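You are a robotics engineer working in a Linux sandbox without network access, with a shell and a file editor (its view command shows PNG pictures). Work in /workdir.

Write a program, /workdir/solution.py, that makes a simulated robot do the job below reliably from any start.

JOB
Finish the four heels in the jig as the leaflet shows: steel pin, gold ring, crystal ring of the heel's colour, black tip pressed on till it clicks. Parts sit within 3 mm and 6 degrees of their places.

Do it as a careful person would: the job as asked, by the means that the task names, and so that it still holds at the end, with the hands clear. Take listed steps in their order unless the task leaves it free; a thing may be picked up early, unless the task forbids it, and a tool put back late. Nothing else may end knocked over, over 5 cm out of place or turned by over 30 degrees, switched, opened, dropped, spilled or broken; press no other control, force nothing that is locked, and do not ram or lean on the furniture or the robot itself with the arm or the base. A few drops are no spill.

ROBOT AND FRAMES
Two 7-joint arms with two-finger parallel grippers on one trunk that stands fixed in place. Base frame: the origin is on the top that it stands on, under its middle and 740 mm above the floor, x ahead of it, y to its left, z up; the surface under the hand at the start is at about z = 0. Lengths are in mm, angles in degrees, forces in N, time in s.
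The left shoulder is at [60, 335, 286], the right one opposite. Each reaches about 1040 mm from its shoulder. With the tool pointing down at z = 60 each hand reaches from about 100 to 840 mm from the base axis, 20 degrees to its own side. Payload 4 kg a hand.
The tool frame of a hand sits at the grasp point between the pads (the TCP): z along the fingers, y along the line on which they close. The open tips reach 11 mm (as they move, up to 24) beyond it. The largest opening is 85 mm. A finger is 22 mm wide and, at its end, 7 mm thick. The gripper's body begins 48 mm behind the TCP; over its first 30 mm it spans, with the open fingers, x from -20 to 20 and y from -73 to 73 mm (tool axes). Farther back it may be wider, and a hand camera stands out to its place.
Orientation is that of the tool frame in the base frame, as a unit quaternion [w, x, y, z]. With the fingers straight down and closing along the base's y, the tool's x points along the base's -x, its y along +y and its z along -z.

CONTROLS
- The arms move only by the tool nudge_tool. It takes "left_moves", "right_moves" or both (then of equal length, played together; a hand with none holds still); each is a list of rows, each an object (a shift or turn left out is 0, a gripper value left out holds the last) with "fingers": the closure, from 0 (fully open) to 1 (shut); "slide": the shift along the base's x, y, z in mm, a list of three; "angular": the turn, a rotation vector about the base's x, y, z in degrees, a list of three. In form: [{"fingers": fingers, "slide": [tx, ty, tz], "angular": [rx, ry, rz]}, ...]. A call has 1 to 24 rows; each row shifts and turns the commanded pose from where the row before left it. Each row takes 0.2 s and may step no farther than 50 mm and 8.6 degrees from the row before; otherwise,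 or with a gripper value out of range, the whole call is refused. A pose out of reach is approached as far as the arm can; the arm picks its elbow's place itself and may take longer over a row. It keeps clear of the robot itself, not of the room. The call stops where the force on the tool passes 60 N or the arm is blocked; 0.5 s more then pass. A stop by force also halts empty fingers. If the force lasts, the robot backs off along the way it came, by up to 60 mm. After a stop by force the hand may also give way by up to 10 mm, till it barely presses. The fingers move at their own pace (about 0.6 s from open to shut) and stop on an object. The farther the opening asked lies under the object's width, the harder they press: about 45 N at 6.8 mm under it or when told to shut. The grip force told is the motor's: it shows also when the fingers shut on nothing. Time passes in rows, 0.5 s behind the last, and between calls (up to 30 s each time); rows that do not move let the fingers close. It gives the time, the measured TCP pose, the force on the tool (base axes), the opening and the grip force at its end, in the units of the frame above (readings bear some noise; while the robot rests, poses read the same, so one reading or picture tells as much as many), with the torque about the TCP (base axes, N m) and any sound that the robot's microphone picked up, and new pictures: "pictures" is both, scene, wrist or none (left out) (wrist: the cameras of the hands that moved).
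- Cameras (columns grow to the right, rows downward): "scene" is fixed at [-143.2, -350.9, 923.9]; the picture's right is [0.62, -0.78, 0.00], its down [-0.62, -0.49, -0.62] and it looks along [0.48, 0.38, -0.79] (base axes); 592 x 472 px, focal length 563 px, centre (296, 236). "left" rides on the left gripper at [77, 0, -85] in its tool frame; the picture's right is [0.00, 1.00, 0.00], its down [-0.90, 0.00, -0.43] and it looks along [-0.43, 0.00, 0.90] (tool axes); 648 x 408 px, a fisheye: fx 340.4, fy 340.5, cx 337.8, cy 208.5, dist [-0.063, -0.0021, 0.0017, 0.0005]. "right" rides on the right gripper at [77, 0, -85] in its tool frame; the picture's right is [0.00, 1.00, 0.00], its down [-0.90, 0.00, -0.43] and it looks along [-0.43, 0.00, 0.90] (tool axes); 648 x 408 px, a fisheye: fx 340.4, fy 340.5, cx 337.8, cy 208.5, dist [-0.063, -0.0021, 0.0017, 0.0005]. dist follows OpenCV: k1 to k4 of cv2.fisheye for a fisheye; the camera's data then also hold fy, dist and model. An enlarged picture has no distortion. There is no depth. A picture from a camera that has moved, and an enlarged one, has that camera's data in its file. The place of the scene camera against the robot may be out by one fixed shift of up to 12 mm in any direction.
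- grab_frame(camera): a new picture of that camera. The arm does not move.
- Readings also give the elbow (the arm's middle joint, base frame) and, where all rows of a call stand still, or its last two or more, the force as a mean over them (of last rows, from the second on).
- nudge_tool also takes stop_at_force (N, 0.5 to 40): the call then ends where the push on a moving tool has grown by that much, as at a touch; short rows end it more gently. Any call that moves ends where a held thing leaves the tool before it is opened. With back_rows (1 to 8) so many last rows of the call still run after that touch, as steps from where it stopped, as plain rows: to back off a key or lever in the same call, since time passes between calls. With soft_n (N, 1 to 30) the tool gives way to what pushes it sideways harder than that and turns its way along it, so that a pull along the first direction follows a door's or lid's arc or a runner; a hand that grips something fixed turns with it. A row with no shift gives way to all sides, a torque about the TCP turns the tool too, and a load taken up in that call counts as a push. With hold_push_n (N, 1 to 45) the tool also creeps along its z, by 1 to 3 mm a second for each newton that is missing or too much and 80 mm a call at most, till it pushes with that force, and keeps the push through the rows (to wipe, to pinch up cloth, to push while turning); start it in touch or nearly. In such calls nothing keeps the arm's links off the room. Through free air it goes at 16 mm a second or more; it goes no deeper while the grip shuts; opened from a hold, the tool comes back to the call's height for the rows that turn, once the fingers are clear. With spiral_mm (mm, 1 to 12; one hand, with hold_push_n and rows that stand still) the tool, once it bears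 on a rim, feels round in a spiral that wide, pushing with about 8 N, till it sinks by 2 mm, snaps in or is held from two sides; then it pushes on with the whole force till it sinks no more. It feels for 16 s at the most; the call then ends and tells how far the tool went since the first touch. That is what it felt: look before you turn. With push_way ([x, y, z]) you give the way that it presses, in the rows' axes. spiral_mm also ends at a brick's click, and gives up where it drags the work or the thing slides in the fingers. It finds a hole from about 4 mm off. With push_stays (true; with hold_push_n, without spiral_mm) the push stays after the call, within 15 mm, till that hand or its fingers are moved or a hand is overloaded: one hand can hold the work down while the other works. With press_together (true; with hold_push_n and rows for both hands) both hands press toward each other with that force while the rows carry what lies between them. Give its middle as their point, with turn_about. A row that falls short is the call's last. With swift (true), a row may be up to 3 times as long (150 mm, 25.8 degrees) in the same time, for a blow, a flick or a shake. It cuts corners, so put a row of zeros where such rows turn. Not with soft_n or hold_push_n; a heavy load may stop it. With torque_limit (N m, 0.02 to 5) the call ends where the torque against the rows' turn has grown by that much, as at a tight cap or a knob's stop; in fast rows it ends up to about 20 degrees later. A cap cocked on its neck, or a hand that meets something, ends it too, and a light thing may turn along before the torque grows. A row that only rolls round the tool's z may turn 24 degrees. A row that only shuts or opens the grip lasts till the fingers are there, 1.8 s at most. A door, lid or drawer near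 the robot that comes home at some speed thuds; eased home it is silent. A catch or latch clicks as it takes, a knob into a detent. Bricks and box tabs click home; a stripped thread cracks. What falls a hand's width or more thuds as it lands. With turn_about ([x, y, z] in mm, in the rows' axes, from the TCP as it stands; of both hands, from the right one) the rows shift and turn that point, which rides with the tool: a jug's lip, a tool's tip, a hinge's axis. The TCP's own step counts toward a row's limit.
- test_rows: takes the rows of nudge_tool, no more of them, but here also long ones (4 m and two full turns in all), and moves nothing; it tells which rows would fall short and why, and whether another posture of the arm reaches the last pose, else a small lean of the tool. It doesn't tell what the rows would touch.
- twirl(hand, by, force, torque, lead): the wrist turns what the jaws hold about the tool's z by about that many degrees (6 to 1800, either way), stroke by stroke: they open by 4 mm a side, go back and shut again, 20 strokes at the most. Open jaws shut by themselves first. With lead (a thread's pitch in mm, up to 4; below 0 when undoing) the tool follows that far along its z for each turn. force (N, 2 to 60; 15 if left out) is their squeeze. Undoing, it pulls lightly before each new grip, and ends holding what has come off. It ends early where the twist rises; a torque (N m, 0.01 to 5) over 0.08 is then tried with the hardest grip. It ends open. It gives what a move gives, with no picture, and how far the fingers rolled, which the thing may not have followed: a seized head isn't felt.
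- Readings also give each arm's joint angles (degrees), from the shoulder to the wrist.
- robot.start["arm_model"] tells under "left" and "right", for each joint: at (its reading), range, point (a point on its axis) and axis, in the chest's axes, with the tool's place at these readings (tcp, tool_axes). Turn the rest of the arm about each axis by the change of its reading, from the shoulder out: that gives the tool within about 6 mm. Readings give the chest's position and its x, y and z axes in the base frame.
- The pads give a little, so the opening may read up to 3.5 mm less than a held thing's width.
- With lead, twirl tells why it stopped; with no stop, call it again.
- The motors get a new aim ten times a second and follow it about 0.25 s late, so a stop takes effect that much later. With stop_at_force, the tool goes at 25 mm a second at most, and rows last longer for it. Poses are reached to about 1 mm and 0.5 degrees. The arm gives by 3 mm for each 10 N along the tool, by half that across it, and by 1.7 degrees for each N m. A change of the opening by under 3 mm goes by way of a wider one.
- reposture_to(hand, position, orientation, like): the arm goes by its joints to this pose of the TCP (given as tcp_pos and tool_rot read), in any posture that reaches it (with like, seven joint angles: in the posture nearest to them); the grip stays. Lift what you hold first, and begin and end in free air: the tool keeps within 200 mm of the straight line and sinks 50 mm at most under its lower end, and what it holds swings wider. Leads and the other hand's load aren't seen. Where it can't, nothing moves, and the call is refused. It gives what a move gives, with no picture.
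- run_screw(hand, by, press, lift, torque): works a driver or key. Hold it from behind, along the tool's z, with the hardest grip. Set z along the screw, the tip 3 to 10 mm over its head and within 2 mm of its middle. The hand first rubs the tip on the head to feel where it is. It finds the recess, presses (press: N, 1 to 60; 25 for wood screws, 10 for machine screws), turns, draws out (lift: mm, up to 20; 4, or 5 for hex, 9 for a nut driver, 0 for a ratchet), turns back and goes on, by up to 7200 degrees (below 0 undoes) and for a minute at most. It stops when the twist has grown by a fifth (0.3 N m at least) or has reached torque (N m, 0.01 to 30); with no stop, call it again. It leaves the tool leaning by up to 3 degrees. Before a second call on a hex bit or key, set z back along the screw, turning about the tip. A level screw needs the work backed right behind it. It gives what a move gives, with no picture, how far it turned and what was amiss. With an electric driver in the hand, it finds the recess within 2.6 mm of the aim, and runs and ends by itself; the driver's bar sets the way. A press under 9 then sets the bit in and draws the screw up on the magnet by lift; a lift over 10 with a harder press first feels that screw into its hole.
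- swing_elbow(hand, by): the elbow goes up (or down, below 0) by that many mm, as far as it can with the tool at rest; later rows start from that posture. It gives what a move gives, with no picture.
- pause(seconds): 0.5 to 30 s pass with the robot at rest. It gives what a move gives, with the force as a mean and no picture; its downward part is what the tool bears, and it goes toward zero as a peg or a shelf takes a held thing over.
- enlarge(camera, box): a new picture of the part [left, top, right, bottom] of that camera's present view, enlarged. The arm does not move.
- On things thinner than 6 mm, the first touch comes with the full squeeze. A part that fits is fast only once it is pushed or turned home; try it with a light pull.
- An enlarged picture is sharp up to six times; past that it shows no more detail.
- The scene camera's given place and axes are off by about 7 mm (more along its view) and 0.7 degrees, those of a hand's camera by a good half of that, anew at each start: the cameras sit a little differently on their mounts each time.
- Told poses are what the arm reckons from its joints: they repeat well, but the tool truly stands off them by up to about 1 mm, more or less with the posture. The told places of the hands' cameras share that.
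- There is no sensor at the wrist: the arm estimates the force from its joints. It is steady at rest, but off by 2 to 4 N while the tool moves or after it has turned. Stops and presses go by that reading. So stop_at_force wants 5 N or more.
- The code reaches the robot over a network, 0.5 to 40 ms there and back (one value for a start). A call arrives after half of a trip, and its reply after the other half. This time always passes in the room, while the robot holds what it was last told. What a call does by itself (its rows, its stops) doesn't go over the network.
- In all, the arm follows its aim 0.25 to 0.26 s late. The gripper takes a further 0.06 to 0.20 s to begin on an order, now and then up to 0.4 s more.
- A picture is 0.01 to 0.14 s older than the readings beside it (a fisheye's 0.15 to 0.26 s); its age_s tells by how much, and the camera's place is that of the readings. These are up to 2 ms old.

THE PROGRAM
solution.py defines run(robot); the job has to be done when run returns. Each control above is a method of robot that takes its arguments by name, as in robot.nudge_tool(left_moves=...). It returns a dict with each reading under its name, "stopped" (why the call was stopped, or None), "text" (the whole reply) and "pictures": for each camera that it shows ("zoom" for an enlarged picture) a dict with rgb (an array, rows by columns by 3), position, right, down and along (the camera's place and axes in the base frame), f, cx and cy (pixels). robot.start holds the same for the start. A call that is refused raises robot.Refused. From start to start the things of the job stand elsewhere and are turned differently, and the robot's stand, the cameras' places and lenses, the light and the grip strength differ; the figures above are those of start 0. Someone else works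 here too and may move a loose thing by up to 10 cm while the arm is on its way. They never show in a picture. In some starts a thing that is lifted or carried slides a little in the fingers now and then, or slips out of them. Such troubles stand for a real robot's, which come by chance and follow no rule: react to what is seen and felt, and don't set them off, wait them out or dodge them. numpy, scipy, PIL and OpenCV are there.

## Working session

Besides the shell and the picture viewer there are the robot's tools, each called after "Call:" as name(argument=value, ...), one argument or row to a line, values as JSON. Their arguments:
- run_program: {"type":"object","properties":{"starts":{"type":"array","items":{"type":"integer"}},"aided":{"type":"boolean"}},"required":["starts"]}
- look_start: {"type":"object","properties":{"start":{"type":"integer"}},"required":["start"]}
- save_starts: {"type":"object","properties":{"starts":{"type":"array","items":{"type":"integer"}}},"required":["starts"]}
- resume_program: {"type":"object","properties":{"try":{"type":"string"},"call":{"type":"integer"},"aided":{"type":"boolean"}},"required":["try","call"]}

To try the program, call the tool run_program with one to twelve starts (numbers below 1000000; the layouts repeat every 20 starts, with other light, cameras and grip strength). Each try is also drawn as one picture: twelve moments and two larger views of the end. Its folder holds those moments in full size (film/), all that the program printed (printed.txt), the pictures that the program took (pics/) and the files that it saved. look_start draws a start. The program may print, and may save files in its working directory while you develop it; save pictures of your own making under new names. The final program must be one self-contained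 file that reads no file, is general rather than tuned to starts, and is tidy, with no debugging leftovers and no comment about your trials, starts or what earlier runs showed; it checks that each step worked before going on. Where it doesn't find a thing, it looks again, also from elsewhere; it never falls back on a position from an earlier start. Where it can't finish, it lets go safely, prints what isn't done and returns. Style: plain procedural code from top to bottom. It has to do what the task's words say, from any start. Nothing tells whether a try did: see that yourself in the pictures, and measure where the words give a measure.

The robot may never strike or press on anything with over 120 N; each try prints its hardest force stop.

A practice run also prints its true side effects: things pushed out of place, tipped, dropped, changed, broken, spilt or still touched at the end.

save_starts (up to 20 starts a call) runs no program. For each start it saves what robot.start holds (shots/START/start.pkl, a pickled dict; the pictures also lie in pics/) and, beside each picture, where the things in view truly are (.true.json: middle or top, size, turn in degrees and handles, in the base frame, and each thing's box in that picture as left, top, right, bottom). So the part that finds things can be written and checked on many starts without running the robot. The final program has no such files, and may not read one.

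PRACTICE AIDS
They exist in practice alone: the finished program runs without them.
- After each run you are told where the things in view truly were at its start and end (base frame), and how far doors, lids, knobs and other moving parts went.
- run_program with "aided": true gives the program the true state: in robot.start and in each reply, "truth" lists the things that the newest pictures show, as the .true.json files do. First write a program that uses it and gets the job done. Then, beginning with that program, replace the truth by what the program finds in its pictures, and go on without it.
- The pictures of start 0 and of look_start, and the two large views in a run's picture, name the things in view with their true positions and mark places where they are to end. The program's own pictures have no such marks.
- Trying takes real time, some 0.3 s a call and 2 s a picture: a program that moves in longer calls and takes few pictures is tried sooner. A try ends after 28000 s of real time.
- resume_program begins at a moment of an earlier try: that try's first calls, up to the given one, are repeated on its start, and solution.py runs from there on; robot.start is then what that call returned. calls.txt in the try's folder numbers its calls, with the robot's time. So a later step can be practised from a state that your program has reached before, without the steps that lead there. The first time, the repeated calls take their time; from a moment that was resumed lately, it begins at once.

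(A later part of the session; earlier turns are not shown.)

```bash
cd /workdir/dev; cat p1_fit.py p1_shapes.py
```

```text
"""Finish four heels in their jig: heel, steel pin, gold ring, crystal ring, black tip.

Every part is found by its colour, measured by fitting its outline to enlarged hand camera
pictures, measured again in the fingers and set into its place with a force stop.
Poses are 4 x 4 matrices in the base frame, lengths are in mm and angles in degrees.
"""
from contextlib import suppress
from itertools import product

import cv2
import numpy as np
from scipy.ndimage import gaussian_filter1d
from scipy.spatial.transform import Rotation

# ---------------------------------------------------------------- poses

UP = np.array([0.0, 0.0, 1.0])


def frame(position=(0, 0, 0), turn=(0, 0, 0)):
    pose = np.eye(4)
    pose[:3, :3] = Rotation.from_rotvec(np.array(turn, float), degrees=True).as_matrix()
    pose[:3, 3] = position
    return pose


def placed(pose, position):
    """The orientation of pose at another position."""
    result = pose.copy()
    result[:3, 3] = position
    return result


def shifted(pose, shift):
    return placed(pose, pose[:3, 3] + shift)


def inverse(pose):
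    return np.linalg.inv(pose)


def apply(pose, points):
    return np.asarray(points, float) @ pose[:3, :3].T + pose[:3, 3]


def length(vectors):
    return np.linalg.norm(vectors, axis=-1)


def unit(vectors):
    return vectors / (length(vectors)[..., None] + 1e-12)


def angle(a, b):
    return np.degrees(np.arctan2(length(np.cross(a, b)), np.sum(a * b, axis=-1)))


def wrapped(degrees):
    return (degrees + 180) % 360 - 180


def heading(degrees):
    return np.array([np.cos(np.radians(degrees)), np.sin(np.radians(degrees)), 0.0])


def turn_between(start, end):
    return Rotation.from_matrix(end[:3, :3] @ start[:3, :3].T).as_rotvec(degrees=True)


def swing(a, b):
    """The shortest turn that takes the direction a to the direction b."""
    axis = np.cross(a, b)
    if length(axis) < 1e-9:
        axis = np.cross(a, [0.6, 0.8, 0.01])
    return unit(axis) * angle(a, b)


def pointed(pose, axis):
    """The pose, turned the shortest way till its z points along axis."""
    return placed(frame(turn=swing(pose[:3, 2], axis)) @ pose, pose[:3, 3])


# ---------------------------------------------------------------- shapes
# A shape is an array of short edges: middle, run, the normals of the two faces that meet
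# there, and in the last row whether the edge also shows when both faces are in view.

def drawn(corners, normal=UP, closed=True, step=1.5):
    """The edges of a polygon that lies on a face."""
    corners = np.array(corners, float)
    ends = np.roll(corners, -1, axis=0) if closed else corners[1:]
    edges = []
    for a, b in zip(corners, ends):
        count = max(1, round(length(b - a) / step))
        for k in range(count):
            edges.append([a + (b - a) * (k + 0.5) / count, (b - a) / count, normal, normal, (1, 0, 0)])
    return np.array(edges, float)


def circle(radius, z, count=48):
    turns = np.arange(count) * 2 * np.pi / count
    return np.column_stack([radius * np.cos(turns), radius * np.sin(turns), np.full(count, float(z))])


def rectangle(x, y, half_x, half_y, z):
    return [(x + i * half_x, y + j * half_y, z) for i, j in ((-1, -1), (1, -1), (1, 1), (-1, 1))]


def lofted(sections, sharp=()):
    """The edges of a solid through cross-sections along z; those listed in sharp are creases."""
    grid = np.array(sections)
    after = np.roll(grid, -1, axis=1)
    sides = unit(np.cross(after[1:] - grid[:-1], grid[1:] - after[:-1]))
    cap = np.broadcast_to(UP, (1,) + grid.shape[1:])
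    faces = np.concatenate([-cap, sides, cap])
    crease = np.zeros(grid.shape)
    crease[list(sharp)] = 1
    around = np.stack([(grid + after) / 2, after - grid, faces[:-1], faces[1:], crease], axis=2)
    along = np.stack([(grid[1:] + grid[:-1]) / 2, grid[1:] - grid[:-1], sides,
                      np.roll(sides, 1, axis=1), 0 * sides], axis=2)
    return np.concatenate([around.reshape(-1, 5, 3), along.reshape(-1, 5, 3)])


def lathed(profile, sharp=(), count=48):
    return lofted([circle(radius, z, count) for radius, z in profile], sharp)


#SHAPES

# ---------------------------------------------------------------- cameras

def project(view, points):
    local = (np.asarray(points, float) - view["camera"][:3, 3]) @ view["camera"][:3, :3]
    if view["dist"] is None:
        flat = local[..., :2] / np.maximum(local[..., 2:], 1e-3)
    else:
        off = np.arctan2(length(local[..., :2]), local[..., 2])
        bent = off * np.polyval([*view["dist"][::-1], 1], np.minimum(off, 1.5) ** 2)
        flat = unit(local[..., :2]) * bent[..., None]
    return flat * view["f"] + view["centre"]


def rays(view, pixels):
    flat = (np.asarray(pixels, float) - view["centre"]) / view["f"]
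    bent = length(flat)
    off = np.arctan(bent)
    if view["dist"] is not None:
        for _ in range(8):
            off = bent / np.polyval([*view["dist"][::-1], 1], off ** 2)
    local = np.concatenate([unit(flat) * np.sin(off)[..., None], np.cos(off)[..., None]], axis=-1)
    return local @ view["camera"][:3, :3].T


def on_level(view, pixels, z):
    """Where the rays through the pixels meet the height z."""
    way, eye = rays(view, pixels), view["camera"][:3, 3]
    return eye + way * ((z - eye[2]) / np.minimum(way[..., 2], -1e-3))[..., None]


def pixels_per_mm(view, points):
    away = np.asarray(points, float) - view["camera"][:3, 3]
    depth = away @ view["camera"][:3, 2] if view["dist"] is None else length(away)
    return view["f"] / np.maximum(depth, 1)


def crossing(views, pixels, near, pull=1e-4):
    """The point nearest to one ray of each view, drawn lightly toward near."""
    matrix, target = pull * np.eye(3), pull * np.asarray(near, float)
    for view, pixel in zip(views, pixels):
        way = rays(view, pixel)
        across = np.eye(3) - np.outer(way, way)
        matrix, target = matrix + across, target + across @ view["camera"][:3, 3]
    return np.linalg.solve(matrix, target)


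def sample(image, pixels):
    pixels = np.asarray(pixels, np.float32)
    grid = pixels.reshape(len(pixels), -1, 2)
    values = cv2.remap(image, grid, None, cv2.INTER_LINEAR, borderMode=cv2.BORDER_REPLICATE)
    return values.reshape(pixels.shape[:-1] + image.shape[2:])


def finger_reach(opening):
    """How far the finger tips stand beyond the TCP."""
    return np.interp(opening, [0, 18, 35, 50, 70, 85], [24, 24, 23, 21, 16.5, 11])


def in_sight(view, points):
    """Which points are in the picture and not behind a finger."""
    pixels = project(view, points)
    seen = np.all((pixels > 3) & (pixels < np.array(view["rgb"].shape[1::-1]) - 4), axis=-1)
    to_tool = inverse(view["tool"])
    eye, local = apply(to_tool, view["camera"][:3, 3]), apply(to_tool, points)
    half, tip = view["opening"] / 2 - 0.2, finger_reach(view["opening"])
    for low, high in (((-11, half, tip - 38), (10.5, half + 7, tip - 2)),
                      ((-8, half + 6, tip - 45), (8, half + 14, tip - 10)),
                      ((-19, half + 3, tip - 90), (19, half + 32, tip - 38))):
        for side in ((1, 1, 1), (1, -1, 1)):
            ends = (np.array([low, high]) * side - eye) / (local - eye + 1e-9)[..., None, :]
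            enter, leave = ends.min(-2).max(-1), ends.max(-2).min(-1)
            seen &= (enter > leave) | (enter > 1)
    return seen


# ---------------------------------------------------------------- fitting outlines

def outline(shape, pose, view):
    """The edges of a shape that show: points, their pixels, unit normals there and lengths."""
    edges = shape["edges"]
    sight = apply(inverse(pose), view["camera"][:3, 3]) - edges[:, 0]
    first, second = np.sum(sight * edges[:, 2], axis=1) > 0, np.sum(sight * edges[:, 3], axis=1) > 0
    shows = (first != second) | (first & (edges[:, 4, 0] > 0))
    edges, sight = edges[shows], unit(sight[shows])
    if "inside" in shape:
        steps = np.arange(3, 70, 3.0)[:, None, None]
        clear = ~shape["inside"](edges[:, 0] + steps * sight).any(axis=0)
        edges, sight = edges[clear], sight[clear]
    points = apply(pose, edges[:, 0])
    pixels = project(view, points)
    run = unit(project(view, apply(pose, edges[:, 0] + 0.05 * edges[:, 1])) - pixels)
    lengths = length(np.cross(edges[:, 1], sight))
    keep = in_sight(view, points) & (lengths > 0.1)
    return points[keep], pixels[keep], (run[:, ::-1] * (1, -1))[keep], lengths[keep]


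def find_edges(view, pixels, normals, reach):
    """How far along each normal the likeliest edge of the picture lies, and how clear it is."""
    steps = np.arange(-np.ceil(reach) - 3, np.ceil(reach) + 3.1, 0.5)
    line = pixels[:, None] + steps[:, None] * normals[:, None]
    side = (normals[:, ::-1] * (1, -1))[:, None]
    profile = np.mean([sample(view["rgb"], line + k * side) for k in (-2, -1, 0, 1, 2)], axis=0)
    slope = gaussian_filter1d(profile, 2.2, axis=1, order=1, mode="nearest") * 6
    level = gaussian_filter1d(profile, 4, axis=1, mode="nearest") + 25
    size, contrast = length(slope), length(slope / level)
    peak = (size >= np.roll(size, 1, axis=1)) & (size > np.roll(size, -1, axis=1)) & (abs(steps) <= reach)
    merit = peak * contrast ** 2 / (contrast ** 2 + 0.3 ** 2) * np.exp(-0.7 * (steps / reach) ** 2)
    rows, best = np.arange(len(pixels)), merit[:, 1:-1].argmax(axis=1) + 1
    before, here, after = size[rows, best - 1], size[rows, best], size[rows, best + 1]
    fraction = np.clip((after - before) / np.maximum(2 * here - before - after, 1e-6) / 2, -0.5, 0.5)
    clearness = peak[rows, best] * np.clip((contrast[rows, best] - 0.06) / 0.1, 0, 1)
    return steps[best] + 0.5 * fraction, clearness


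def refine(shape, pose, views, slack, reaches=(2, 1.2, 0.7, 0.5, 0.5), axes=None):
    """Fit a pose to the edges in the views; returns it and the share of the outline that was seen.

    slack tells how far the pose may be off: three shifts and three turns in the frame axes.
    Of two views from different places, the first may give way till their lines of sight meet.
    """
    axes = pose if axes is None else axes
    start, change, share = inverse(axes) @ pose, np.zeros(7), 0.0
    apart = unit(np.cross(*[(view["camera"] - pose)[:3, 3] for view in (views[0], views[-1])]))
    for reach in reaches:
        rows, gaps, trust, lengths, fine = [], [], [], [], []
        pivot = apply(axes, change[:3])
        for view, give in zip(views, (apart, 0 * apart)):
            points, pixels, normals, spans = outline(shape, shifted(pose, change[6] * give), view)
            if len(points) < 4:
                continue
            scale = np.median(pixels_per_mm(view, points))
            offsets, clearness = find_edges(view, pixels, normals, max(2.5, reach * scale))
            ways = [*axes[:3, :3].T] + [np.cross(np.radians(a), points - pivot) for a in axes[:3, :3].T] + [give]
            rows.append(np.column_stack([np.sum((project(view, points + 0.01 * way) - pixels) * normals, axis=1)
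                                         for way in ways]) * 100 / scale)
            gaps.append(offsets / scale)
            trust.append(clearness)
            lengths.append(spans)
            fine.append(np.full(len(points), max(shape["fine"], 1.2 / scale)))
        if not rows:
            return pose, 0.0
        rows, gaps, trust, lengths, fine = map(np.concatenate, (rows, gaps, trust, lengths, fine))
        stiffness, step = 1 / np.array([*slack, 1.5]) ** 2, np.zeros(7)
        for width in (1, 0.7, 0.5, 0.35, 0.25, 0.25):
            miss = (gaps - rows @ step) / np.maximum(reach * width, fine / 2)
            weights = 12 * trust * lengths / (1 + miss ** 2) ** 1.5
            step = np.linalg.solve(rows.T @ (rows * weights[:, None]) + np.diag(stiffness),
                                   rows.T @ (weights * gaps) - stiffness * change)
        change += step
        pose = axes @ frame(change[:3], change[3:6]) @ start
        share = np.average(trust * (abs(gaps - rows @ step) < fine), weights=lengths)
    return pose, share


def edge_maps(view, point, gate=None, density=2.5):
    """Coarse maps of how clear the edges are, one for each of eight directions."""
    shrink = min(1.0, density / pixels_per_mm(view, point))
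    small = cv2.resize(view["rgb"], None, fx=shrink, fy=shrink, interpolation=cv2.INTER_AREA)
    small = np.log(cv2.GaussianBlur(small, (0, 0), 0.7) + 25)
    across, down = cv2.Sobel(small, -1, 1, 0) / 3, cv2.Sobel(small, -1, 0, 1) / 3
    whole = length(across) ** 2 + length(down) ** 2 + 1e-9
    clear = whole / (whole + 0.15 ** 2)
    if gate is not None:
        near = cv2.resize(gate.astype(np.float32), small.shape[1::-1], interpolation=cv2.INTER_AREA)
        clear *= 0.25 + 0.75 * cv2.dilate(near, np.ones((7, 7)))
    maps = []
    for way in np.arange(8) * np.pi / 8:
        agrees = length(across * np.cos(way) + down * np.sin(way)) ** 2 / whole
        maps.append(cv2.GaussianBlur((clear * agrees ** 3).astype(np.float32), (0, 0), 0.9))
    return np.array(maps), shrink


def slide_outline(shape, pose, view, maps, shrink, reach):
    """Slide an outline over the edge maps: the best score and its shift in pixels."""
    _, pixels, normals, spans = outline(shape, pose, view)
    if len(pixels) < 4:
        return 0.0, np.zeros(2)
    far = int(reach * pixels_per_mm(view, pose[:3, 3]) * shrink) + 1
    ways = np.round(np.arctan2(normals[:, 1], normals[:, 0]) * 8 / np.pi).astype(int) % 8
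    total = np.zeros((2 * far + 1, 2 * far + 1), np.float32)
    for (u, v), way, span in zip(np.round((pixels + 0.5) * shrink - 0.5).astype(int), ways, spans):
        patch = maps[way, max(v - far, 0):v + far + 1, max(u - far, 0):u + far + 1]
        top, left = max(far - v, 0), max(far - u, 0)
        total[top:top + patch.shape[0], left:left + patch.shape[1]] += span * patch
    _, best, _, where = cv2.minMaxLoc(total)
    return best / (spans.sum() + 5), (np.array(where) - far) / shrink


def search(shape, guesses, views, reach, gates=None, density=2.5):
    """Shift each guessed pose to where its outline matches best; (score, pose), best first."""
    gates = gates or [None] * len(views)
    maps = [edge_maps(view, guesses[0][:3, 3], gate, density) for view, gate in zip(views, gates)]
    found = []
    for guess in guesses:
        slides = [slide_outline(shape, guess, view, *coarse, reach) for view, coarse in zip(views, maps)]
        pixels = [project(view, guess[:3, 3]) + shift for view, (_, shift) in zip(views, slides)]
        found.append((np.mean([score for score, _ in slides]),
                      placed(guess, crossing(views, pixels, guess[:3, 3]))))
    return sorted(found, key=lambda item: -item[0])

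def flare(z):
    """How far a heel's cross-section at height z has gone from its round stem to its D."""
    return np.clip(1 - (z - 7.5) / 37, 0, 1) ** 2


def heel_shape(lowest):
    """A heel from the height lowest up; its origin is under the bore, its flat side toward +y."""
    arc = [(20.1 * np.cos(a), 20.1 * np.sin(a) - 2) for a in np.linspace(np.pi, 2 * np.pi, 25)]
    side = [(20.1, y) for y in np.linspace(-2, 15.7, 7)[1:]]
    flat = [(x, 18.2) for x in np.linspace(18, -18, 13)]
    foot = np.array(arc + side + flat + [(-x, y) for x, y in side[::-1]])
    stem = 8.8 * unit(foot)
    heights = [z for z in [0, *np.linspace(2.5, 65, 26)] if z >= lowest]
    sections = [np.column_stack([stem + (foot - stem) * (flare(z) if z else 0.94), np.full(len(foot), z)])
                for z in heights]

    def inside(points):
        z = points[..., 2]
        return (z > 0) & (z < 64.7) & (length(points[..., :2]) < 8.3 + 9 * flare(z))

    edges = lofted(sections, [-1])[len(foot) if lowest else 0:]
    return {"edges": np.concatenate([edges, drawn(circle(3.35, 65, 24))]), "inside": inside, "fine": 0.4}


def ring_shape(radius):
    body = lathed([(radius, z) for z in np.linspace(0, 8, 5)], (0, 4))
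    bores = [drawn(circle(3.42, 8, 24)), drawn(circle(3.42, 0, 24), -UP)]
    return {"edges": np.concatenate([body, *bores]), "fine": 0.22}


def tip_shape():
    wall = [(8.8, z) for z in np.linspace(0, 10.7, 7)]
    rounding = [(7.5 + 1.3 * np.cos(a), 10.7 + 1.3 * np.sin(a)) for a in np.radians([30, 60, 90])]
    return {"edges": lathed(wall + rounding), "fine": 0.3}


def pin_shape(lowest):
    """A pin from the height lowest up."""
    end = [(2.1, 0), (2.7, 0.55), (3, 1.5)]
    profile = end + [(3, z) for z in np.linspace(3.5, 43.5, 21)] + [(r, 47 - z) for r, z in end[::-1]]
    edges = lathed([(r, z) for r, z in profile if z >= lowest], (0, -1), 24)
    return {"edges": edges[24 if lowest else 0:], "fine": 0.22}


def stack_shape(count):
    """A heel's stem with the first parts of its stack; count includes the heel."""
    heel = heel_shape(20)
    edges, tops = [heel["edges"]], [(0, 0)]
    for part in (PIN, GOLD, CRYSTAL, TIP)[:count - 1]:
        edges.append(part["shape"]["edges"].copy())
        edges[-1][:, 0, 2] += part["rest"]
        tops.append((min(part["radius"], 8.8) - 0.2, part["rest"] + part["height"] - 0.5))

    def inside(points):
        off, z = length(points[..., :2]), points[..., 2]
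        return heel["inside"](points) | np.any([(off < radius) & (z < top) for radius, top in tops], axis=0)

    return {"edges": np.concatenate(edges), "inside": inside, "fine": 0.6}


def top_shape(count):
    """What the last part adds to a stack."""
    part = (HEEL, PIN, GOLD, CRYSTAL, TIP)[count - 1]
    edges = part["shape"]["edges"].copy()
    edges[:, 0, 2] += part["rest"]
    return dict(STACKS[count], edges=edges[edges[:, 0, 2] > (50, 68, 67, 75, 83)[count - 1]], fine=0.3)


def jig_shape():
    """The labels and the pockets' rims; the origin is on top of the plate, in its middle."""
    edges = []
    for x in POCKETS:
        edges.append(drawn(rectangle(x, LABEL_Y, 20.05, 5.55, 0.3), step=2.5))
        for radius in (21.2, 25.5):
            arc = [(x + radius * np.cos(a), 4 + radius * np.sin(a), 7.6) for a in np.linspace(np.pi, 2 * np.pi, 9)]
            edges.append(drawn(arc + [(x + radius, 4 + radius, 7.6), (x - radius, 4 + radius, 7.6)], step=4))
    return {"edges": np.concatenate(edges), "fine": 0.6}


def pad_shape(sides):
    """The straight edges of the wide open finger pads, in the tool frame."""
    lines = np.array([[(-11, 42.65, -25), (-11, 42.65, 5)], [(11, 44.07, -25), (11, 44.07, 5)],
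                      [(11, 49.2, -25), (11, 49.2, -4)], [(-5, 42.65, 10.85), (5, 42.65, 10.85)],
                      [(11, 44, -26.65), (11, 49, -26.65)], [(-11, 43, -26.6), (-11, 45.5, -26.6)],
                      [(10.3, 43.5, 8.5), (10.3, 49, 8.5)]])
    edges = [drawn(line * (1, side, 1), (1, 0, -1), False, 1) for side in sides for line in lines]
    return {"edges": np.concatenate(edges), "fine": 0.15}


POCKETS = (-108, -36, 36, 108)
LABEL_Y = -35
BORE_Y = 6
MAT_TOP = 9
JIG = jig_shape()
PIN_IN_BLOCK = pin_shape(20)
PIN_HEAD = pin_shape(41)

# A part's origin is at the foot of its axis. grip: the height at which it is held; depth: how far
# the finger tips go past that; rest: its height over the heel's foot; travel: how far it slides on.
HEEL = {"shape": heel_shape(0), "height": 65, "radius": 24, "width": 17.6,
        "grip": 55, "span": 9, "depth": 10, "rest": 0, "travel": 8, "tilts": (16, 100), "ways": 12}
PIN = {"shape": pin_shape(0), "height": 47, "radius": 3, "width": 6,
       "grip": 36, "span": 9, "depth": 12, "rest": 40.5, "travel": 24.5, "tilts": (90,), "ways": 7}
GOLD = {"shape": ring_shape(9.2), "height": 8, "radius": 9.2, "width": 18.4,
        "grip": 4, "span": 4, "depth": 3, "rest": 65, "travel": 22.5, "tilts": (22, 45, 68, 90), "ways": 24}
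CRYSTAL = {"shape": ring_shape(8.8), "height": 8, "radius": 9.8, "width": 19.6,
           "grip": 4, "span": 4, "depth": 3, "rest": 73, "travel": 14.5, "tilts": (22, 45, 68, 90), "ways": 24}
TIP = {"shape": tip_shape(), "height": 12, "radius": 8.8, "width": 17.6,
       "grip": 6.5, "span": 4.5, "depth": 3.5, "rest": 81, "travel": 6.5, "tilts": (22, 45, 68, 90), "ways": 24}
PARTS = {"pink heel": HEEL, "purple heel": HEEL, "steel pin": PIN, "gold ring": GOLD,
         "pink crystal ring": CRYSTAL, "purple crystal ring": CRYSTAL, "black tip": TIP}
STEPS = ("{} heel", "steel pin", "gold ring", "{} crystal ring", "black tip")
STACKS = {count: stack_shape(count) for count in range(1, 6)}
TOPS = {count: top_shape(count) for count in range(1, 6)}


def colour_of(name):
    return name.split()[0]


def middle_of(name, pose):
    return apply(pose, UP * PARTS[name]["height"] / 2)


def upended(name, pose):
    return pose @ frame(UP * PARTS[name]["height"], (0, 180, 0))
```

```bash
cd /workdir/dev; cat p2_see.py
```

```text
# ---------------------------------------------------------------- what lies on the table

WORLD = {}


def grey_of(views):
    """The colour that the grey mat has in one camera's pictures."""
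    pixels = np.concatenate([view["rgb"][:260:2, 60:-60:2] for view in views])
    hsv = cv2.cvtColor(pixels / 255, cv2.COLOR_RGB2HSV)
    grey = np.median(pixels[(hsv[..., 1] <= max(0.2, np.percentile(hsv[..., 1], 15))) & (hsv[..., 2] > 0.15)], axis=0)
    return grey / grey.mean()


def colours(view):
    """Masks of the colours that matter, and the brightness."""
    if "colours" not in view:
        balanced = cv2.GaussianBlur(view["rgb"], (0, 0), 0.8) / (255 * view["grey"]).astype(np.float32)
        hue, strength, bright = cv2.split(cv2.cvtColor(balanced, cv2.COLOR_RGB2HSV))
        usual = np.percentile(bright[::4, ::4], 60)
        tinted = strength * bright > 0.05
        view["colours"] = {
            "pink": ((hue > 318) | (hue < 3)) & (strength > 0.17) & tinted,
            "purple": (hue > 250) & (hue < 300) & (strength > 0.25) & tinted,
            "gold": (hue > 32) & (hue < 65) & (strength > np.interp(hue, [38, 48], [0.48, 0.25])) & tinted,
            "wood": (hue > 26) & (hue < 42) & (strength > 0.38) & tinted,
            "cloth": (hue > 160) & (hue < 200) & (strength > 0.35) & tinted,
            "grey": (strength < 0.17) & (bright > 0.5 * usual),
            "black": (bright < 0.6 * usual) & ~(tinted & (strength > 0.3)),
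            "steel": np.ones(hue.shape, bool),
            "bright": bright}
    return view["colours"]


def top_maps(views, z, names, cell=3.0):
    """Colour masks laid out on the height z, each cell from the nearest view; also the cells' places."""
    x, y = np.meshgrid(np.arange(-60, 810, cell), np.arange(-690, 1200, cell))
    points = np.dstack([x, y, np.full(x.shape, z)])
    nearest = np.full(x.shape, 520.0)
    maps = {name: np.zeros(x.shape, np.float32) for name in names}
    for view in views:
        away = length(points[..., :2] - view["camera"][:2, 3])
        seen = cv2.resize(in_sight(view, points[2::5, 2::5]).astype(np.float32), x.shape[::-1]) > 0.99
        better = seen & (away < nearest)
        nearest[better] = away[better]
        pixels = project(view, points)
        for name in names:
            maps[name][better] = sample(colours(view)[name].astype(np.float32), pixels)[better]
    return maps, points


def disc(size):
    size = 2 * int(size / 2) + 1
    return cv2.getStructuringElement(cv2.MORPH_ELLIPSE, (size, size))


def patches(mask, points, closing, opening):
    """Rectangles around the patches of a top map, largest first: (pose with x along it, half sizes)."""
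    mask = cv2.morphologyEx((mask > 0.5).astype(np.uint8), cv2.MORPH_CLOSE, disc(closing))
    mask = cv2.morphologyEx(mask, cv2.MORPH_OPEN, disc(opening))
    contours, _ = cv2.findContours(mask, cv2.RETR_EXTERNAL, cv2.CHAIN_APPROX_NONE)
    found = []
    for contour in sorted(contours, key=cv2.contourArea, reverse=True):
        border = points[contour[:, 0, 1], contour[:, 0, 0], :2].astype(np.float32)
        (x, y), size, turn = cv2.minAreaRect(border)
        turn = (turn + (90 if size[1] > size[0] else 0)) % 180 - 180
        found.append((frame((x, y, 0), UP * turn), np.array([max(size), min(size)]) / 2 + 1.5))
    return found


def spot_furniture(views):
    """Note the mat, the leaflet behind it and the cloth beside it."""
    maps, points = top_maps(views, MAT_TOP, ("grey", "cloth"))
    mats = [(pose, half) for pose, half in patches(maps["grey"], points, 1, 7)
            if half[0] > 300 and 120 < half[1] < 260 and 200 < pose[0, 3] < 600]
    if not mats:
        return
    mat, half = WORLD["mat"] = mats[0]
    behind = apply(inverse(mat), points)
    paper = maps["grey"] * (abs(behind[..., 1] - half[1] - 32) < 14) * (abs(behind[..., 0]) < half[0] + 60)
    sheets = [sheet for sheet in patches(paper, points, 5, 5) if sheet[1][0] > 100]
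    along, span = (apply(inverse(mat), sheets[0][0][:3, 3])[0], sheets[0][1][0]) if sheets else (0, half[0])
    leaflet = mat @ frame((along, half[1] + 16, 0), (-18, 0, 0)) @ frame((0, 0, 150))
    WORLD["leaflet"] = leaflet, max(span, 420 - span) + 8
    WORLD["cloths"] = [cloth for cloth in patches(maps["cloth"], points, 9, 9) if cloth[1][1] > 25]


def spot_jig(views):
    """The jig's rough pose, from its row of labels on a black plate, or None."""
    maps, points = top_maps(views, MAT_TOP + 12, ("pink", "purple", "black"))
    label = maps["pink"] + maps["purple"]
    x, y = np.meshgrid(np.arange(-54, 55) * 3.0, np.arange(-54, 55) * 3.0)
    best, pose = 0.0, None
    for turn in range(0, 360, 3):
        u, v, _ = np.moveaxis(apply(frame(turn=-UP * turn), np.dstack([x, y, 0 * x])), -1, 0)
        beside = np.min([abs(u - pocket) for pocket in POCKETS], axis=0)
        labels = (beside < 20) & (abs(v - LABEL_Y) < 5.5)
        plate = (abs(u) < 150) & (abs(v) < 45) & ~labels & ~((beside < 26) & (abs(v - 4) < 26))
        shares = [cv2.matchTemplate(image, (mask / mask.sum()).astype(np.float32), cv2.TM_CCORR)
                  for image, mask in ((label, labels), (maps["black"], plate))]
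        _, score, _, (column, row) = cv2.minMaxLoc(shares[0] * shares[1])
        if score > best:
            best, pose = score, frame(points[row + 54, column + 54], UP * turn)
    return pose if best > 0.25 else None


def spot_block(views):
    """The pose of the wooden block that holds the pins, or None."""
    maps, points = top_maps(views, MAT_TOP + 16, ("wood",))
    blocks = [pose for pose, half in patches(maps["wood"], points, 5, 9) if 68 < half[0] < 98 and half[1] < 38]
    return shifted(blocks[0], UP * MAT_TOP) if blocks else None


def floor_under(points):
    """The height of the table, or of what lies on it, at these points."""
    height = np.zeros(np.shape(points)[:-1])
    (mat, half), jig = WORLD["mat"], WORLD["jig"]
    for pose, size, top in ((mat, half - 2, MAT_TOP), (jig, (148, 43), MAT_TOP + 12)):
        height = np.where(over(pose, size, points), top, height)
    return height


def over(pose, half, points):
    """Which points lie over a rectangle."""
    return (abs(apply(inverse(pose), points)[..., :2]) < half).all(-1)


def paint(mask, view, points):
    """Mark the convex region of the picture that the points span."""
    if (apply(inverse(view["camera"]), points)[:, 2] > 10).all():
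        cv2.fillConvexPoly(mask, cv2.convexHull(np.round(project(view, points)).astype(np.int32)), 1)


def explained(view):
    """A mask of what is no loose part: the leaflet, the labels and the heels in the jig."""
    mask = np.zeros(view["rgb"].shape[:2], np.uint8)
    leaflet, span = WORLD["leaflet"]
    for x in np.linspace(-span, span, 9)[:-1]:
        paint(mask, view, apply(leaflet, [(x + i * span / 4, 0, z) for i in (0, 1) for z in (-142, -50, 50, 170)]))
    for place, x in enumerate(POCKETS):
        paint(mask, view, apply(WORLD["jig"], rectangle(x, LABEL_Y, 23, 8.5, 0)))
        if WORLD["done"][place]:
            for low, high in (((27, 0), (27, 9)), ((27, 9), (13, 36)), ((13, 36), (13, stack_height(place) + 2))):
                paint(mask, view, apply(seat_of(place), np.vstack([circle(*low, 12), circle(*high, 12)])))
    return mask > 0


def blobs(view, mask, z):
    """The patches of a mask, laid out on the height z: middle, length, breadth and area."""
    contours, _ = cv2.findContours(mask.astype(np.uint8), cv2.RETR_EXTERNAL, cv2.CHAIN_APPROX_NONE)
    found = []
    for contour in contours:
        if len(contour) > 10:
            border = on_level(view, contour[:, 0], z)[:, :2].astype(np.float32)
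            (x, y), size, _ = cv2.minAreaRect(border)
            found.append((np.array([x, y, z]), max(size), min(size), cv2.contourArea(border)))
    return found


def gleams(view, at, reach, cell):
    """Where streaks of the size of a lying pin show around a point: (score, middle, direction), best first."""
    half, ways, scores = int((reach + 37) / cell), np.arange(0, 180, 6 * cell), []
    x, y = np.meshgrid(*[np.arange(-half, half + 1) * cell] * 2)
    points = at + np.dstack([x, y, 0 * x])
    grey = cv2.GaussianBlur(view["rgb"].mean(-1), (0, 0), 0.4 + 0.2 * pixels_per_mm(view, at))
    level = np.log(sample(grey, project(view, points)) + 25)
    for way in ways:
        turn = cv2.getRotationMatrix2D((half, half), float(way), 1)
        across, along = np.abs(np.gradient(cv2.warpAffine(level, turn, x.shape), cell))
        streaks = np.clip(12 * (across - 2 * along), 0, 1)
        body, end, side = (cv2.blur(streaks, (int(long / cell) + 1, int(broad / cell) + 1))
                           for long, broad in ((44, 6), (8, 14), (44, 2)))
        ends = np.maximum(*[np.roll(end, int(away / cell), 1) for away in (-31, 31)])
        sides = np.add(*[np.roll(side, int(away / cell), 0) for away in (-6, 6)])
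        scores.append(cv2.warpAffine(body - 1.6 * ends - 0.25 * sides, cv2.invertAffineTransform(turn), x.shape))
    best, way = np.max(scores, axis=0) * (np.hypot(x, y) < reach), ways[np.argmax(scores, axis=0)]
    peaks = (best > 0.2) & (best == cv2.dilate(best, np.ones((31, 31))))
    return sorted(zip(best[peaks], points[peaks], way[peaks]), key=lambda gleam: -gleam[0])


def well_seen(view, point):
    """Whether the point and its surroundings show, and not at too flat an angle."""
    steep = angle(view["camera"][:3, 3] - point, UP) < 48
    return steep and in_sight(view, point + circle(14, 0, 6)).all()


def spot_in_view(view):
    """What may be loose parts in one picture: (name, middle, how likely)."""
    masks, free = colours(view), ~explained(view)
    scale = view["f"] / view["camera"][2, 3]
    found = []
    for colour in ("pink", "purple"):
        mask = cv2.morphologyEx((masks[colour] & free).astype(np.uint8), cv2.MORPH_OPEN, disc(3))
        for at, long, broad, area in blobs(view, mask, 30):
            if 600 < area < 4500 and long < 125:
                found.append((colour + " heel", at, 1.0))
        for at, long, broad, area in blobs(view, mask, 14):
            if 60 < area < 520 and long < 34:
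                found.append((colour + " crystal ring", at, 1.0 if area > 130 else 0.4))
    for at, long, broad, area in blobs(view, masks["gold"] & free, 13):
        if 40 < area < 560 and 12 < long < 34:
            on_block = "block" in WORLD and over(WORLD["block"], (88, 30), at)
            found.append(("gold ring", at, 0.1 if on_block else 1.0 if area > 110 else 0.4))
    around = cv2.morphologyEx(masks["bright"], cv2.MORPH_CLOSE, disc(30 * scale))
    for darker, weight in ((0.68, 1.0), (0.85, 0.15)):
        mask = masks["black"] & free & (masks["bright"] < darker * around)
        mask = cv2.morphologyEx(mask.astype(np.uint8), cv2.MORPH_OPEN, disc(7 * scale))
        for at, long, broad, area in blobs(view, mask, 14):
            if 130 < area < 620 and long < 36 and broad > 9:
                found.append(("black tip", at, weight * (0.1 if over(WORLD["jig"], (150, 45), at) else 1)))
    streaky = [(WORLD[key], half) for key, half in (("jig", (156, 51)), ("block", (96, 36))) if key in WORLD]
    streaky += WORLD["cloths"]
    for score, at, _ in gleams(view, np.append(view["camera"][:2, 3], 12), 330, 1):
        doubtful = any(over(*patch, at) for patch in streaky) or not sample(free * 1.0, project(view, [at]))[0]
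        found.append(("steel pin", at, np.interp(score, (0.2, 0.4), (0.1, 1)) * (0.3 if doubtful else 1)))
    mat, half = WORLD["mat"]
    return [(name, at, weight) for name, at, weight in found
            if well_seen(view, at) and at[0] > 0 and over(mat, half + (115, 195), at)]


def spot_parts(views):
    """Bring the list of loose parts up to date for all that these views show."""
    groups = []
    for number, view in enumerate(views):
        for name, at, weight in spot_in_view(view):
            sighting = (number, at, weight, unit(view["camera"][:3, 3] - at)[2] ** 8)
            same = [group for other, group in groups
                    if other == name and length(group[0][1] - at) < PARTS[name]["radius"] + 9]
            if same:
                same[0].append(sighting)
            else:
                groups.append((name, [sighting]))
    fresh = []
    for name, group in groups:
        at = np.average([s[1] for s in group], axis=0, weights=[s[2] * s[3] for s in group])
        votes = [max([s[2] for s in group if s[0] == number], default=0) for number in range(len(views))]
        chances = sum(vote > 0 or well_seen(view, at) for vote, view in zip(votes, views))
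        fresh.append({"name": name, "at": at, "likely": sum(votes) / (chances + 0.2)})
    kept = [old for old in WORLD["loose"] if not any(well_seen(view, old["at"]) for view in views)
            and not any(new["name"] == old["name"] and length(new["at"] - old["at"]) < 25 for new in fresh)]
    WORLD["loose"] = kept + fresh


def loose_parts():
    """What lies about, and the pins that still stand in the block."""
    return WORLD["loose"] + [{"name": "steel pin", "at": apply(WORLD["block"], (slot, 0, 30)), "likely": 1.0,
                              "slot": slot} for slot in WORLD["slots"] if "block" in WORLD]


def seat_of(place):
    """The pose of the heel in a pocket."""
    return WORLD["jig"] @ WORLD["seats"][place]


def part_for(place, step):
    return STEPS[step].format(WORLD["labels"][place])


def stack_height(place):
    parts = [PARTS[part_for(place, step)] for step in range(WORLD["done"][place])]
    return max([part["rest"] + part["height"] for part in parts], default=0)
```

```bash
cd /workdir/dev; cat p3_move.py
```

```text
# ---------------------------------------------------------------- reach and room

SHOULDERS = {"left": np.array([60.0, 330, 286]), "right": np.array([60.0, -330, 286])}
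RESTS = {"left": (230, 720, 300), "right": (320, -540, 300)}
OTHER = {"left": "right", "right": "left"}
UPPER_ARM, FOREARM, WRIST_TO_TCP = 421, 314.5, 309.5
OPEN = 85
SAFE_HEIGHT = 130
ROBOT = {}


class Trouble(Exception):
    """A step did not work out."""


def tool_at(position, turn, lean):
    """A tool pose; at a lean of 0 it points down, and more lean brings the camera over the fingers."""
    return frame(position, UP * turn) @ frame(turn=(0, 180 + lean, 0))


def reading(hand, name):
    return np.array(ROBOT["reply"][f"{hand}_{name}"], float)


def tool_pose(hand):
    turn = Rotation.from_quat(np.roll(reading(hand, "tool_rot"), -1)).as_rotvec(degrees=True)
    return frame(reading(hand, "tcp_pos"), turn)


def carried(poses, points):
    """The points, given in the tool frame, for each pose of an array."""
    return np.einsum("...ij,pj->...pi", poses[..., :3, :3], points) + poses[..., None, :3, 3]


def wrist_and_elbow(hand, poses):
    """Where the wrist is, and the elbow at its highest."""
    wrist = poses[..., :3, 3] - WRIST_TO_TCP * poses[..., :3, 2]
    span, way = length(wrist - SHOULDERS[hand])[..., None], unit(wrist - SHOULDERS[hand])
    along = (span ** 2 + UPPER_ARM ** 2 - FOREARM ** 2) / (2 * span)
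    rise = np.sqrt(np.maximum(UPPER_ARM ** 2 - along ** 2, 1))
    return wrist, SHOULDERS[hand] + along * way + rise * unit(UP - way * way[..., 2:])


def bearing(hand, poses):
    """The direction in which the wrist lies from the shoulder."""
    out = wrist_and_elbow(hand, poses)[0] - SHOULDERS[hand]
    return np.degrees(np.arctan2(out[..., 1], out[..., 0]))


def strain(hand, poses):
    """From 0 where the arm is at ease to 1 where a joint is at its limit."""
    wrist, elbow = wrist_and_elbow(hand, poses)
    forearm = unit(wrist - elbow)
    local = np.einsum("...i,...ij->...j", forearm, poses[..., :3, :3])
    twist = angle(np.cross(elbow - SHOULDERS[hand], forearm), np.cross(forearm, poses[..., :3, 2]))
    return np.max([np.interp(length(wrist - SHOULDERS[hand]), (255, 330, 630, 720), (1, 0, 0, 1)),
                   np.interp(angle(forearm, poses[..., :3, 2]), (8, 30, 90, 113), (1, 0, 0, 1)),
                   np.interp(twist, (80, 160), (0, 1)),
                   np.interp(abs(np.degrees(np.arctan2(local[..., 1], local[..., 0]))), (125, 168), (0, 1)),
                   np.interp(abs(bearing(hand, poses)), (90, 125), (0, 1))], axis=0)


def hand_balls(opening, load=None):
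    """Balls (x, y, z, radius) in the tool frame that cover a hand, its camera and its load."""
    half, tip = opening / 2, finger_reach(opening)
    side = [(-6, half + 3.5, tip - 5.5, 5), (6, half + 3.5, tip - 5.5, 5), (-3, half + 6, tip - 18, 8),
            (3, half + 6, tip - 18, 8), (0, half + 10, tip - 33, 14), (0, half + 20, tip - 53, 20),
            (0, 46 + half / 5, -60, 24), (52, 25, -168, 32)]
    balls = side + [(x, -y, z, radius) for x, y, z, radius in side]
    balls += [(0, 0, -90, 44), (0, 0, -130, 50), (0, 0, -180, 54), (0, 0, -240, 56), (0, 0, -305, 62),
              (84, 0, -98, 36), (52, 0, -122, 30)]
    if load:
        part = PARTS[load["name"]]
        balls += [(*apply(load["pose"], UP * z), min(part["radius"], 9))
                  for z in np.linspace(0, part["height"], 2 + part["height"] // 10)]
        if part is HEEL:
            balls += [(*point, 10) for point in apply(load["pose"], circle(15, 6, 8))]
    return np.array(balls, float)


def rod(start, end, radius):
    """A solid is a box, given by its pose and half sizes, and widened across its z by a radius."""
    start, end = np.array(start, float), np.array(end, float)
    return pointed(frame((start + end) / 2), unit(end - start)), (0, 0, length(end - start) / 2), radius


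def fixtures(hand, but_place=None):
    """The solids that a hand must keep off, with the other arm parked."""
    other = tool_at(RESTS[OTHER[hand]], 0, 0)
    wrist, elbow = wrist_and_elbow(OTHER[hand], other)
    solids = [(frame((0, 0, -100)), (2000, 2000, 100), 0), (frame((-20, 0, 93)), (90, 26, 10), 0),
              rod((0, 0, -50), (0, 0, 85), 50), rod((0, 0, 100), (-200, 0, 700), 25),
              rod(SHOULDERS[OTHER[hand]], elbow, 55), rod(elbow, wrist, 55), rod(wrist, other[:3, 3], 110)]
    for shoulder in SHOULDERS.values():
        solids += [rod(shoulder - 300 * UP, shoulder, 50), rod(shoulder - 70 * UP, shoulder + 50 * UP, 60)]
    if "mat" in WORLD:
        (mat, half), (leaflet, span) = WORLD["mat"], WORLD["leaflet"]
        solids += [(mat, (*(half - 2), MAT_TOP), 0), (leaflet @ frame((0, 40, 0)), (span, 42, 160), 0),
                   (mat @ frame((0, half[1] + 295, 0)), (2000, 100, 2000), 0)]
        solids += [(pose, (*size, 35), 0) for pose, size in WORLD["cloths"]]
    if "jig" in WORLD:
        solids.append((WORLD["jig"] @ frame((0, 0, -10)), (150, 45, 10), 1))
        for place, x in enumerate(POCKETS):
            solids += [(WORLD["jig"] @ frame((x, 4, 0)), (0, 0, 8), 26),
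                       (WORLD["jig"] @ frame((x, 17, 0)), (25, 12, 8), 1)]
            if WORLD["done"][place] and place != but_place:
                seat = seat_of(place)
                solids += [rod(seat[:3, 3], apply(seat, UP * 25), 22),
                           rod(seat[:3, 3], apply(seat, UP * stack_height(place)), 12)]
    if "block" in WORLD:
        solids.append((WORLD["block"], (80, 23, 20), 1))
    return solids


def litter(but_near=None):
    """The solids of the loose parts."""
    solids = []
    for thing in loose_parts():
        part, foot = PARTS[thing["name"]], thing["at"] * (1, 1, 0)
        if thing["likely"] > 0.45 and (but_near is None or length((foot - but_near)[:2]) > part["radius"] + 10):
            solids.append(rod(foot, thing["at"] + UP * (24 if "slot" in thing else 5), part["radius"] + 2))
            if part is HEEL:
                solids.append(rod(foot, foot + UP * 78, 18))
    return solids


def gaps(poses, balls, solids):
    """For each pose and each solid, how far the nearest ball is from it."""
    centres = carried(poses, balls[:, :3])
    result = np.zeros(poses.shape[:-2] + (len(solids),))
    for number, (pose, half, radius) in enumerate(solids):
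        beyond = abs(apply(inverse(pose), centres)) - half
        across = length(np.maximum(beyond[..., :2], 0)) + np.minimum(beyond[..., :2].max(-1), 0) - radius
        both = np.stack([across, beyond[..., 2]], axis=-1)
        distance = length(np.maximum(both, 0)) + np.minimum(both.max(-1), 0)
        result[..., number] = (distance - balls[:, 3]).min(-1)
    return result


def effort(hand, poses, balls, hard, soft):
    """How awkward each tool pose of an array is; endless where it is out of reach or blocked."""
    strained = strain(hand, poses)
    cost = np.full(strained.shape, np.inf)
    within = strained < 1
    room = gaps(poses[within], balls, hard + soft)
    blocked = np.where(room[:, :len(hard)].min(-1) < 0, np.inf, 0)
    berth = np.array([max(5, radius / 4) for _, _, radius in hard + soft])
    cost[within] = 4 * strained[within] ** 2 + np.exp(-np.maximum(room, -15) / berth).sum(-1) + blocked
    return cost


def detour(start, poses):
    """A small cost for the way from one pose to each of an array."""
    cosine = (np.einsum("...ij,ij->...", poses[..., :3, :3], start[:3, :3]) - 1) / 2
    return 0.2 * np.arccos(np.clip(cosine, -1, 1)) + length(poses[..., :3, 3] - start[:3, 3]) / 1500


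def balls_of(hand):
    return hand_balls(reading(hand, "grip_width"), ROBOT["loads"][hand])


def easiest(hand, poses, extra=0, but_place=None):
    """The one of these tool poses that suits the hand best."""
    poses = np.array(poses)
    cost = effort(hand, poses, balls_of(hand), fixtures(hand, but_place), litter())
    cost += detour(tool_pose(hand), poses) + extra
    if not np.isfinite(cost).any():
        raise Trouble(f"the {hand} hand has no room or reach there")
    return poses[cost.argmin()]


def raised(hand, pose, height):
    """The pose, lifted till nothing of the hand and its load is under that height."""
    balls = balls_of(hand)
    return shifted(pose, UP * max(0, height - np.min(apply(pose, balls[:, :3])[:, 2] - balls[:, 3])))


def between(start, end, step=35, rounds=0, bulge=(0, 0, 0)):
    """The poses on the way from start to end, with further whole turns and a bulge to one side."""
    tilt = swing(start[:3, 2], end[:3, 2])
    roll = turn_between(pointed(start, end[:3, 2]), end) @ end[:3, 2] + 360 * rounds
    shift, bulge = end[:3, 3] - start[:3, 3], np.array(bulge)
    count = int(max((length(shift) + 3 * length(bulge)) / step, np.hypot(length(tilt), roll) / 8)) + 1
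    return [placed(frame(turn=tilt * t) @ start @ frame(turn=UP * roll * t),
                   start[:3, 3] + t * shift + 4 * t * (1 - t) * bulge) for t in np.arange(1, count + 1) / count]


def routes(hand, start, goal):
    """Ways from start to goal, the plainest first."""
    if length((goal - start)[:2, 3]) < 60 and length(turn_between(start, goal)) < 20:
        yield between(start, goal)
    outward = unit(((start[:3, 3] + goal[:3, 3]) / 2 - SHOULDERS[hand]) * (1, 1, 0))
    for side, drift in ((outward, 0), (np.cross(outward, UP), 0), (outward, 0.4), (np.cross(outward, UP), 0.4)):
        for height in (SAFE_HEIGHT, 210, 300):
            for bulge in np.outer((0, 70, -70, 150, -150, 240), side):
                first, last = (shifted(raised(hand, pose, height), drift * bulge) for pose in (start, goal))
                for rounds in (0, 1, -1):
                    yield between(start, first) + between(first, last, 35, rounds, bulge) + between(last, goal)


# ---------------------------------------------------------------- moving

def command(hand, rows, **options):
    """Play rows; returns whether they were stopped."""
    for first in range(0, len(rows), 24):
        reply = ROBOT["reply"] = ROBOT["api"].nudge_tool(**{f"{hand}_moves": rows[first:first + 24]}, **options)
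        ROBOT["clicked"] |= any(sound in str(reply.get("heard")) for sound in ("snap", "click"))
        load = ROBOT["loads"][hand]
        if load and reading(hand, "grip_width") < PARTS[load["name"]]["width"] / 2:
            ROBOT["loads"][hand] = None
            raise Trouble(f"the {load['name']} slipped out of the fingers")
        if reply["stopped"]:
            return True
    return False


def follow(hand, path, rest=2, **options):
    """Move along poses and rest for some rows; returns whether the move was stopped."""
    rows = [{"slide": (after - before)[:3, 3].tolist(), "angular": turn_between(before, after).tolist()}
            for before, after in zip([tool_pose(hand)] + path, path)]
    return command(hand, rows + [{}] * rest, **options)


def feel(hand, shift, step=2, force=6):
    """Shift the tool slowly till it touches something; returns whether it did."""
    start = tool_pose(hand)
    return follow(hand, between(start, shifted(start, shift), step), 0, stop_at_force=force)


def slide(hand, shift, step=12):
    goal = shifted(tool_pose(hand), shift)
    if all(follow(hand, between(tool_pose(hand), goal, step), 1) for _ in range(2)):
        raise Trouble(f"the {hand} hand was stopped")


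def settle(hand, goal, axis=UP):
    """Correct the tool's pose till it is on the line through goal along axis."""
    for attempt in range(6):
        miss = (goal - tool_pose(hand))[:3, 3]
        if length(np.cross(miss, axis)) < 0.25 + 0.06 * attempt and abs(miss @ axis) < 1.5:
            return
        follow(hand, between(tool_pose(hand), shifted(goal, -0.25 * miss * (attempt > 0))), 1)


def set_fingers(hand, opening):
    command(hand, [{"fingers": float(np.clip(1 - opening / OPEN, 0, 1))}] * 2)


def reposture(hand, pose, wrist=(0, 70, 0)):
    """Go by the joints to a pose nearby, with the upper arm untwisted."""
    first = float(bearing(hand, pose)) * (1 if hand == "right" else -1)
    ROBOT["reply"] = ROBOT["api"].reposture_to(
        hand=hand, position=pose[:3, 3].tolist(), like=[first, 20, 0, 90, *wrist],
        orientation=np.roll(Rotation.from_matrix(pose[:3, :3]).as_quat(), 1).tolist())


def ease_arm(hand):
    """Bring the elbow back up, and untwist the upper arm if there is room for that."""
    pose = tool_pose(hand)
    sag = wrist_and_elbow(hand, pose)[1][2] - reading(hand, "elbow")[2]
    if sag > 15 and abs(reading(hand, "joint angles")[2]) < 75:
        ROBOT["reply"] = ROBOT["api"].swing_elbow(hand=hand, by=float(sag + 5))
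    joints = reading(hand, "joint angles").tolist()
    if abs(joints[2]) > 50 and (raised(hand, pose, SAFE_HEIGHT) - pose)[2, 3] < 5:
        lift = (raised(hand, pose, SAFE_HEIGHT + 60) - pose)[:3, 3]
        slide(hand, lift, 35)
        with suppress(ROBOT["api"].Refused):
            reposture(hand, tool_pose(hand), joints[4:])
        slide(hand, -lift, 35)


def clear_route(hand, goal):
    """A way to the goal that is clear of everything and, as far as may be, in reach."""
    start, balls, solids = tool_pose(hand), balls_of(hand), fixtures(hand) + litter()
    needed = np.minimum(gaps(np.array([start, goal]), balls, solids).min(0) - 2, 6)
    best, least = None, np.inf
    for path in routes(hand, start, goal):
        faults = np.sum(strain(hand, np.array(path)) >= 1)
        if faults < least and (gaps(np.array(path), balls, solids) > needed).all():
            best, least = path, faults
        if least == 0:
            break
    if best is None:
        raise Trouble(f"the {hand} hand has no clear way")
    return best


def arrived(hand, goal):
    return length((goal - tool_pose(hand))[:3, 3]) < 4 and length(turn_between(tool_pose(hand), goal)) < 2


def travel(hand, goal):
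    """Bring the hand to a pose, in legs between which the arm is eased."""
    for attempt in range(4):
        path = np.array(clear_route(hand, goal))
        swept = np.cumsum(abs(np.diff(bearing(hand, path), prepend=bearing(hand, tool_pose(hand))))) + 0.01
        count = int(swept[-1] / 60) + 1
        for leg in np.split(path, np.searchsorted(swept, swept[-1] * np.arange(1, count) / count)):
            if follow(hand, between(tool_pose(hand), leg[0], 45) + list(leg[1:])):
                raise Trouble(f"the {hand} hand was stopped on its way")
            ease_arm(hand)
            if not arrived(hand, leg[-1]):
                break
        if arrived(hand, goal):
            return
        if attempt == 1:
            unwind(hand)
    raise Trouble(f"the {hand} hand falls short")


def unwind(hand):
    """Lift the hand, and bring the arm's joints near the middle of their ranges."""
    slide(hand, UP * max(0, 290 - tool_pose(hand)[2, 3]), 35)
    position = reading(hand, "tcp_pos")
    reposture(hand, tool_at(position, 180 + bearing(hand, tool_at(position, 0, 0)), 0))


def parked(hand):
    return length(reading(hand, "tcp_pos") - RESTS[hand]) < 20


def park(hand):
    if not parked(hand):
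        travel(hand, easiest(hand, [tool_at(RESTS[hand], turn, 0) for turn in range(0, 360, 15)]))


# ---------------------------------------------------------------- taking pictures

NOMINAL_MOUNT = frame((77, 0, -85), (0, -25.47, 0)) @ frame(turn=(0, 0, 90))


def view_of(hand, picture):
    told = np.eye(4)
    told[:3, :3] = Rotation.from_matrix(np.column_stack([picture[k] for k in ("right", "down", "along")])).as_matrix()
    tool = placed(told @ inverse(NOMINAL_MOUNT), reading(hand, "tcp_pos"))
    return {"rgb": picture["rgb"].astype(np.float32), "tool": tool, "camera": tool @ ROBOT["mounts"][hand],
            "f": picture["f"], "centre": np.array([picture["cx"], picture["cy"]]), "dist": picture.get("dist"),
            "opening": reading(hand, "grip_width"), "grey": ROBOT["greys"][hand]}


def lens_of(hand):
    """The whole view of a hand's camera, in the tool frame."""
    return dict(view_of(hand, ROBOT["api"].start["pictures"][hand]), tool=np.eye(4), camera=ROBOT["mounts"][hand])


def snapshot(hand):
    return view_of(hand, ROBOT["api"].grab_frame(camera=hand)["pictures"][hand])


def close_up(hand, point, radius):
    lens, local = lens_of(hand), apply(inverse(tool_pose(hand)), point)
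    size = np.array(lens["rgb"].shape[1::-1])
    half = int(np.clip(radius * pixels_per_mm(lens, local), 54, size[1] / 2))
    u, v = np.clip(project(lens, local), half, size - half).astype(int).tolist()
    reply = ROBOT["api"].enlarge(camera=hand, box=[u - half, v - half, u + half, v + half])
    return view_of(hand, reply["pictures"]["zoom"])


def calibrate(hand):
    """Find how the camera sits on the hand, from the edges of the wide open finger pads."""
    pads = {side: np.array([0, 45 * side, -9.0]) for side in (1, -1)}
    views = [dict(close_up(hand, apply(tool_pose(hand), pad), 25), opening=300) for pad in pads.values()]
    tool, camera, shifts = views[0]["tool"], views[0]["camera"], []
    for view, (side, pad) in zip(views, pads.items()):
        shape = pad_shape([side])
        shape["edges"][:, 0] -= pad
        guesses = [tool @ frame(pad + depth * unit(pad - NOMINAL_MOUNT[:3, 3])) for depth in range(-9, 10, 3)]
        shifts.append(search(shape, guesses, [view], 13, density=4)[0][1][:3, 3] - apply(tool, pad))
    starts = [shifted(tool, np.mean(shifts, axis=0) + camera[:3, :3] @ (across, 0, depth))
              for across in (-1.4, -0.7, 0, 0.7, 1.4) for depth in (-4, -2, 0, 2, 4)]
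    pose, share = max((refine(pad_shape([1, -1]), start, views, (5, 5, 5, 1, 1, 1), (1, 0.7, 0.5, 0.3, 0.3))
                       for start in starts), key=lambda fit: fit[1])
    if share > ROBOT["calibrated"][hand]:
        ROBOT["mounts"][hand], ROBOT["calibrated"][hand] = inverse(pose) @ camera, share


def look_from_above(hand, x, y):
    """A whole picture from high over a point of the table."""
    poses = [tool_at((x, y, 430), turn, lean) @ frame(-NOMINAL_MOUNT[:3, 3])
             for turn in range(0, 360, 15) for lean in (15, 5, 30)]
    travel(hand, easiest(hand, poses, np.tile((0, 0.5, 0.5), 24)))
    return snapshot(hand)


def look_past_fingers(hand, pose, point, radius, slant, height=SAFE_HEIGHT, axis=UP):
    """A close-up of a point at a slant to an axis; the hand is turned as in pose and stays over the height."""
    pose, lens, balls = raised(hand, pose, height), lens_of(hand), balls_of(hand)
    poses = np.array([shifted(pose, (x, y, z)) for x in range(-160, 161, 16) for y in range(-160, 161, 16)
                      for z in (0, 70)])
    eye, local = lens["camera"][:3, 3], carried(inverse(poses), [point])[:, 0]
    near = balls[balls[:, 2] > -70]
    spread = np.degrees(0.6 * radius / length(local - eye))
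    free = angle(near[:, :3] - eye, (local - eye)[:, None]) - np.degrees(near[:, 3] / length(near[:, :3] - eye))
    pixels, size = project(lens, local), lens["rgb"].shape[1::-1]
    border = np.degrees(np.minimum(pixels, size - pixels).min(-1) / lens["f"])
    hidden = np.maximum(spread - np.minimum(free.min(-1), border - 3), 0)
    slants = 90 - abs(90 - angle(carried(poses, [eye])[:, 0] - point, axis))
    travel(hand, easiest(hand, poses, hidden + abs(slants - slant) / 6 + (poses[:, 2, 3] - pose[2, 3]) / 50))
    return close_up(hand, point, radius)
```

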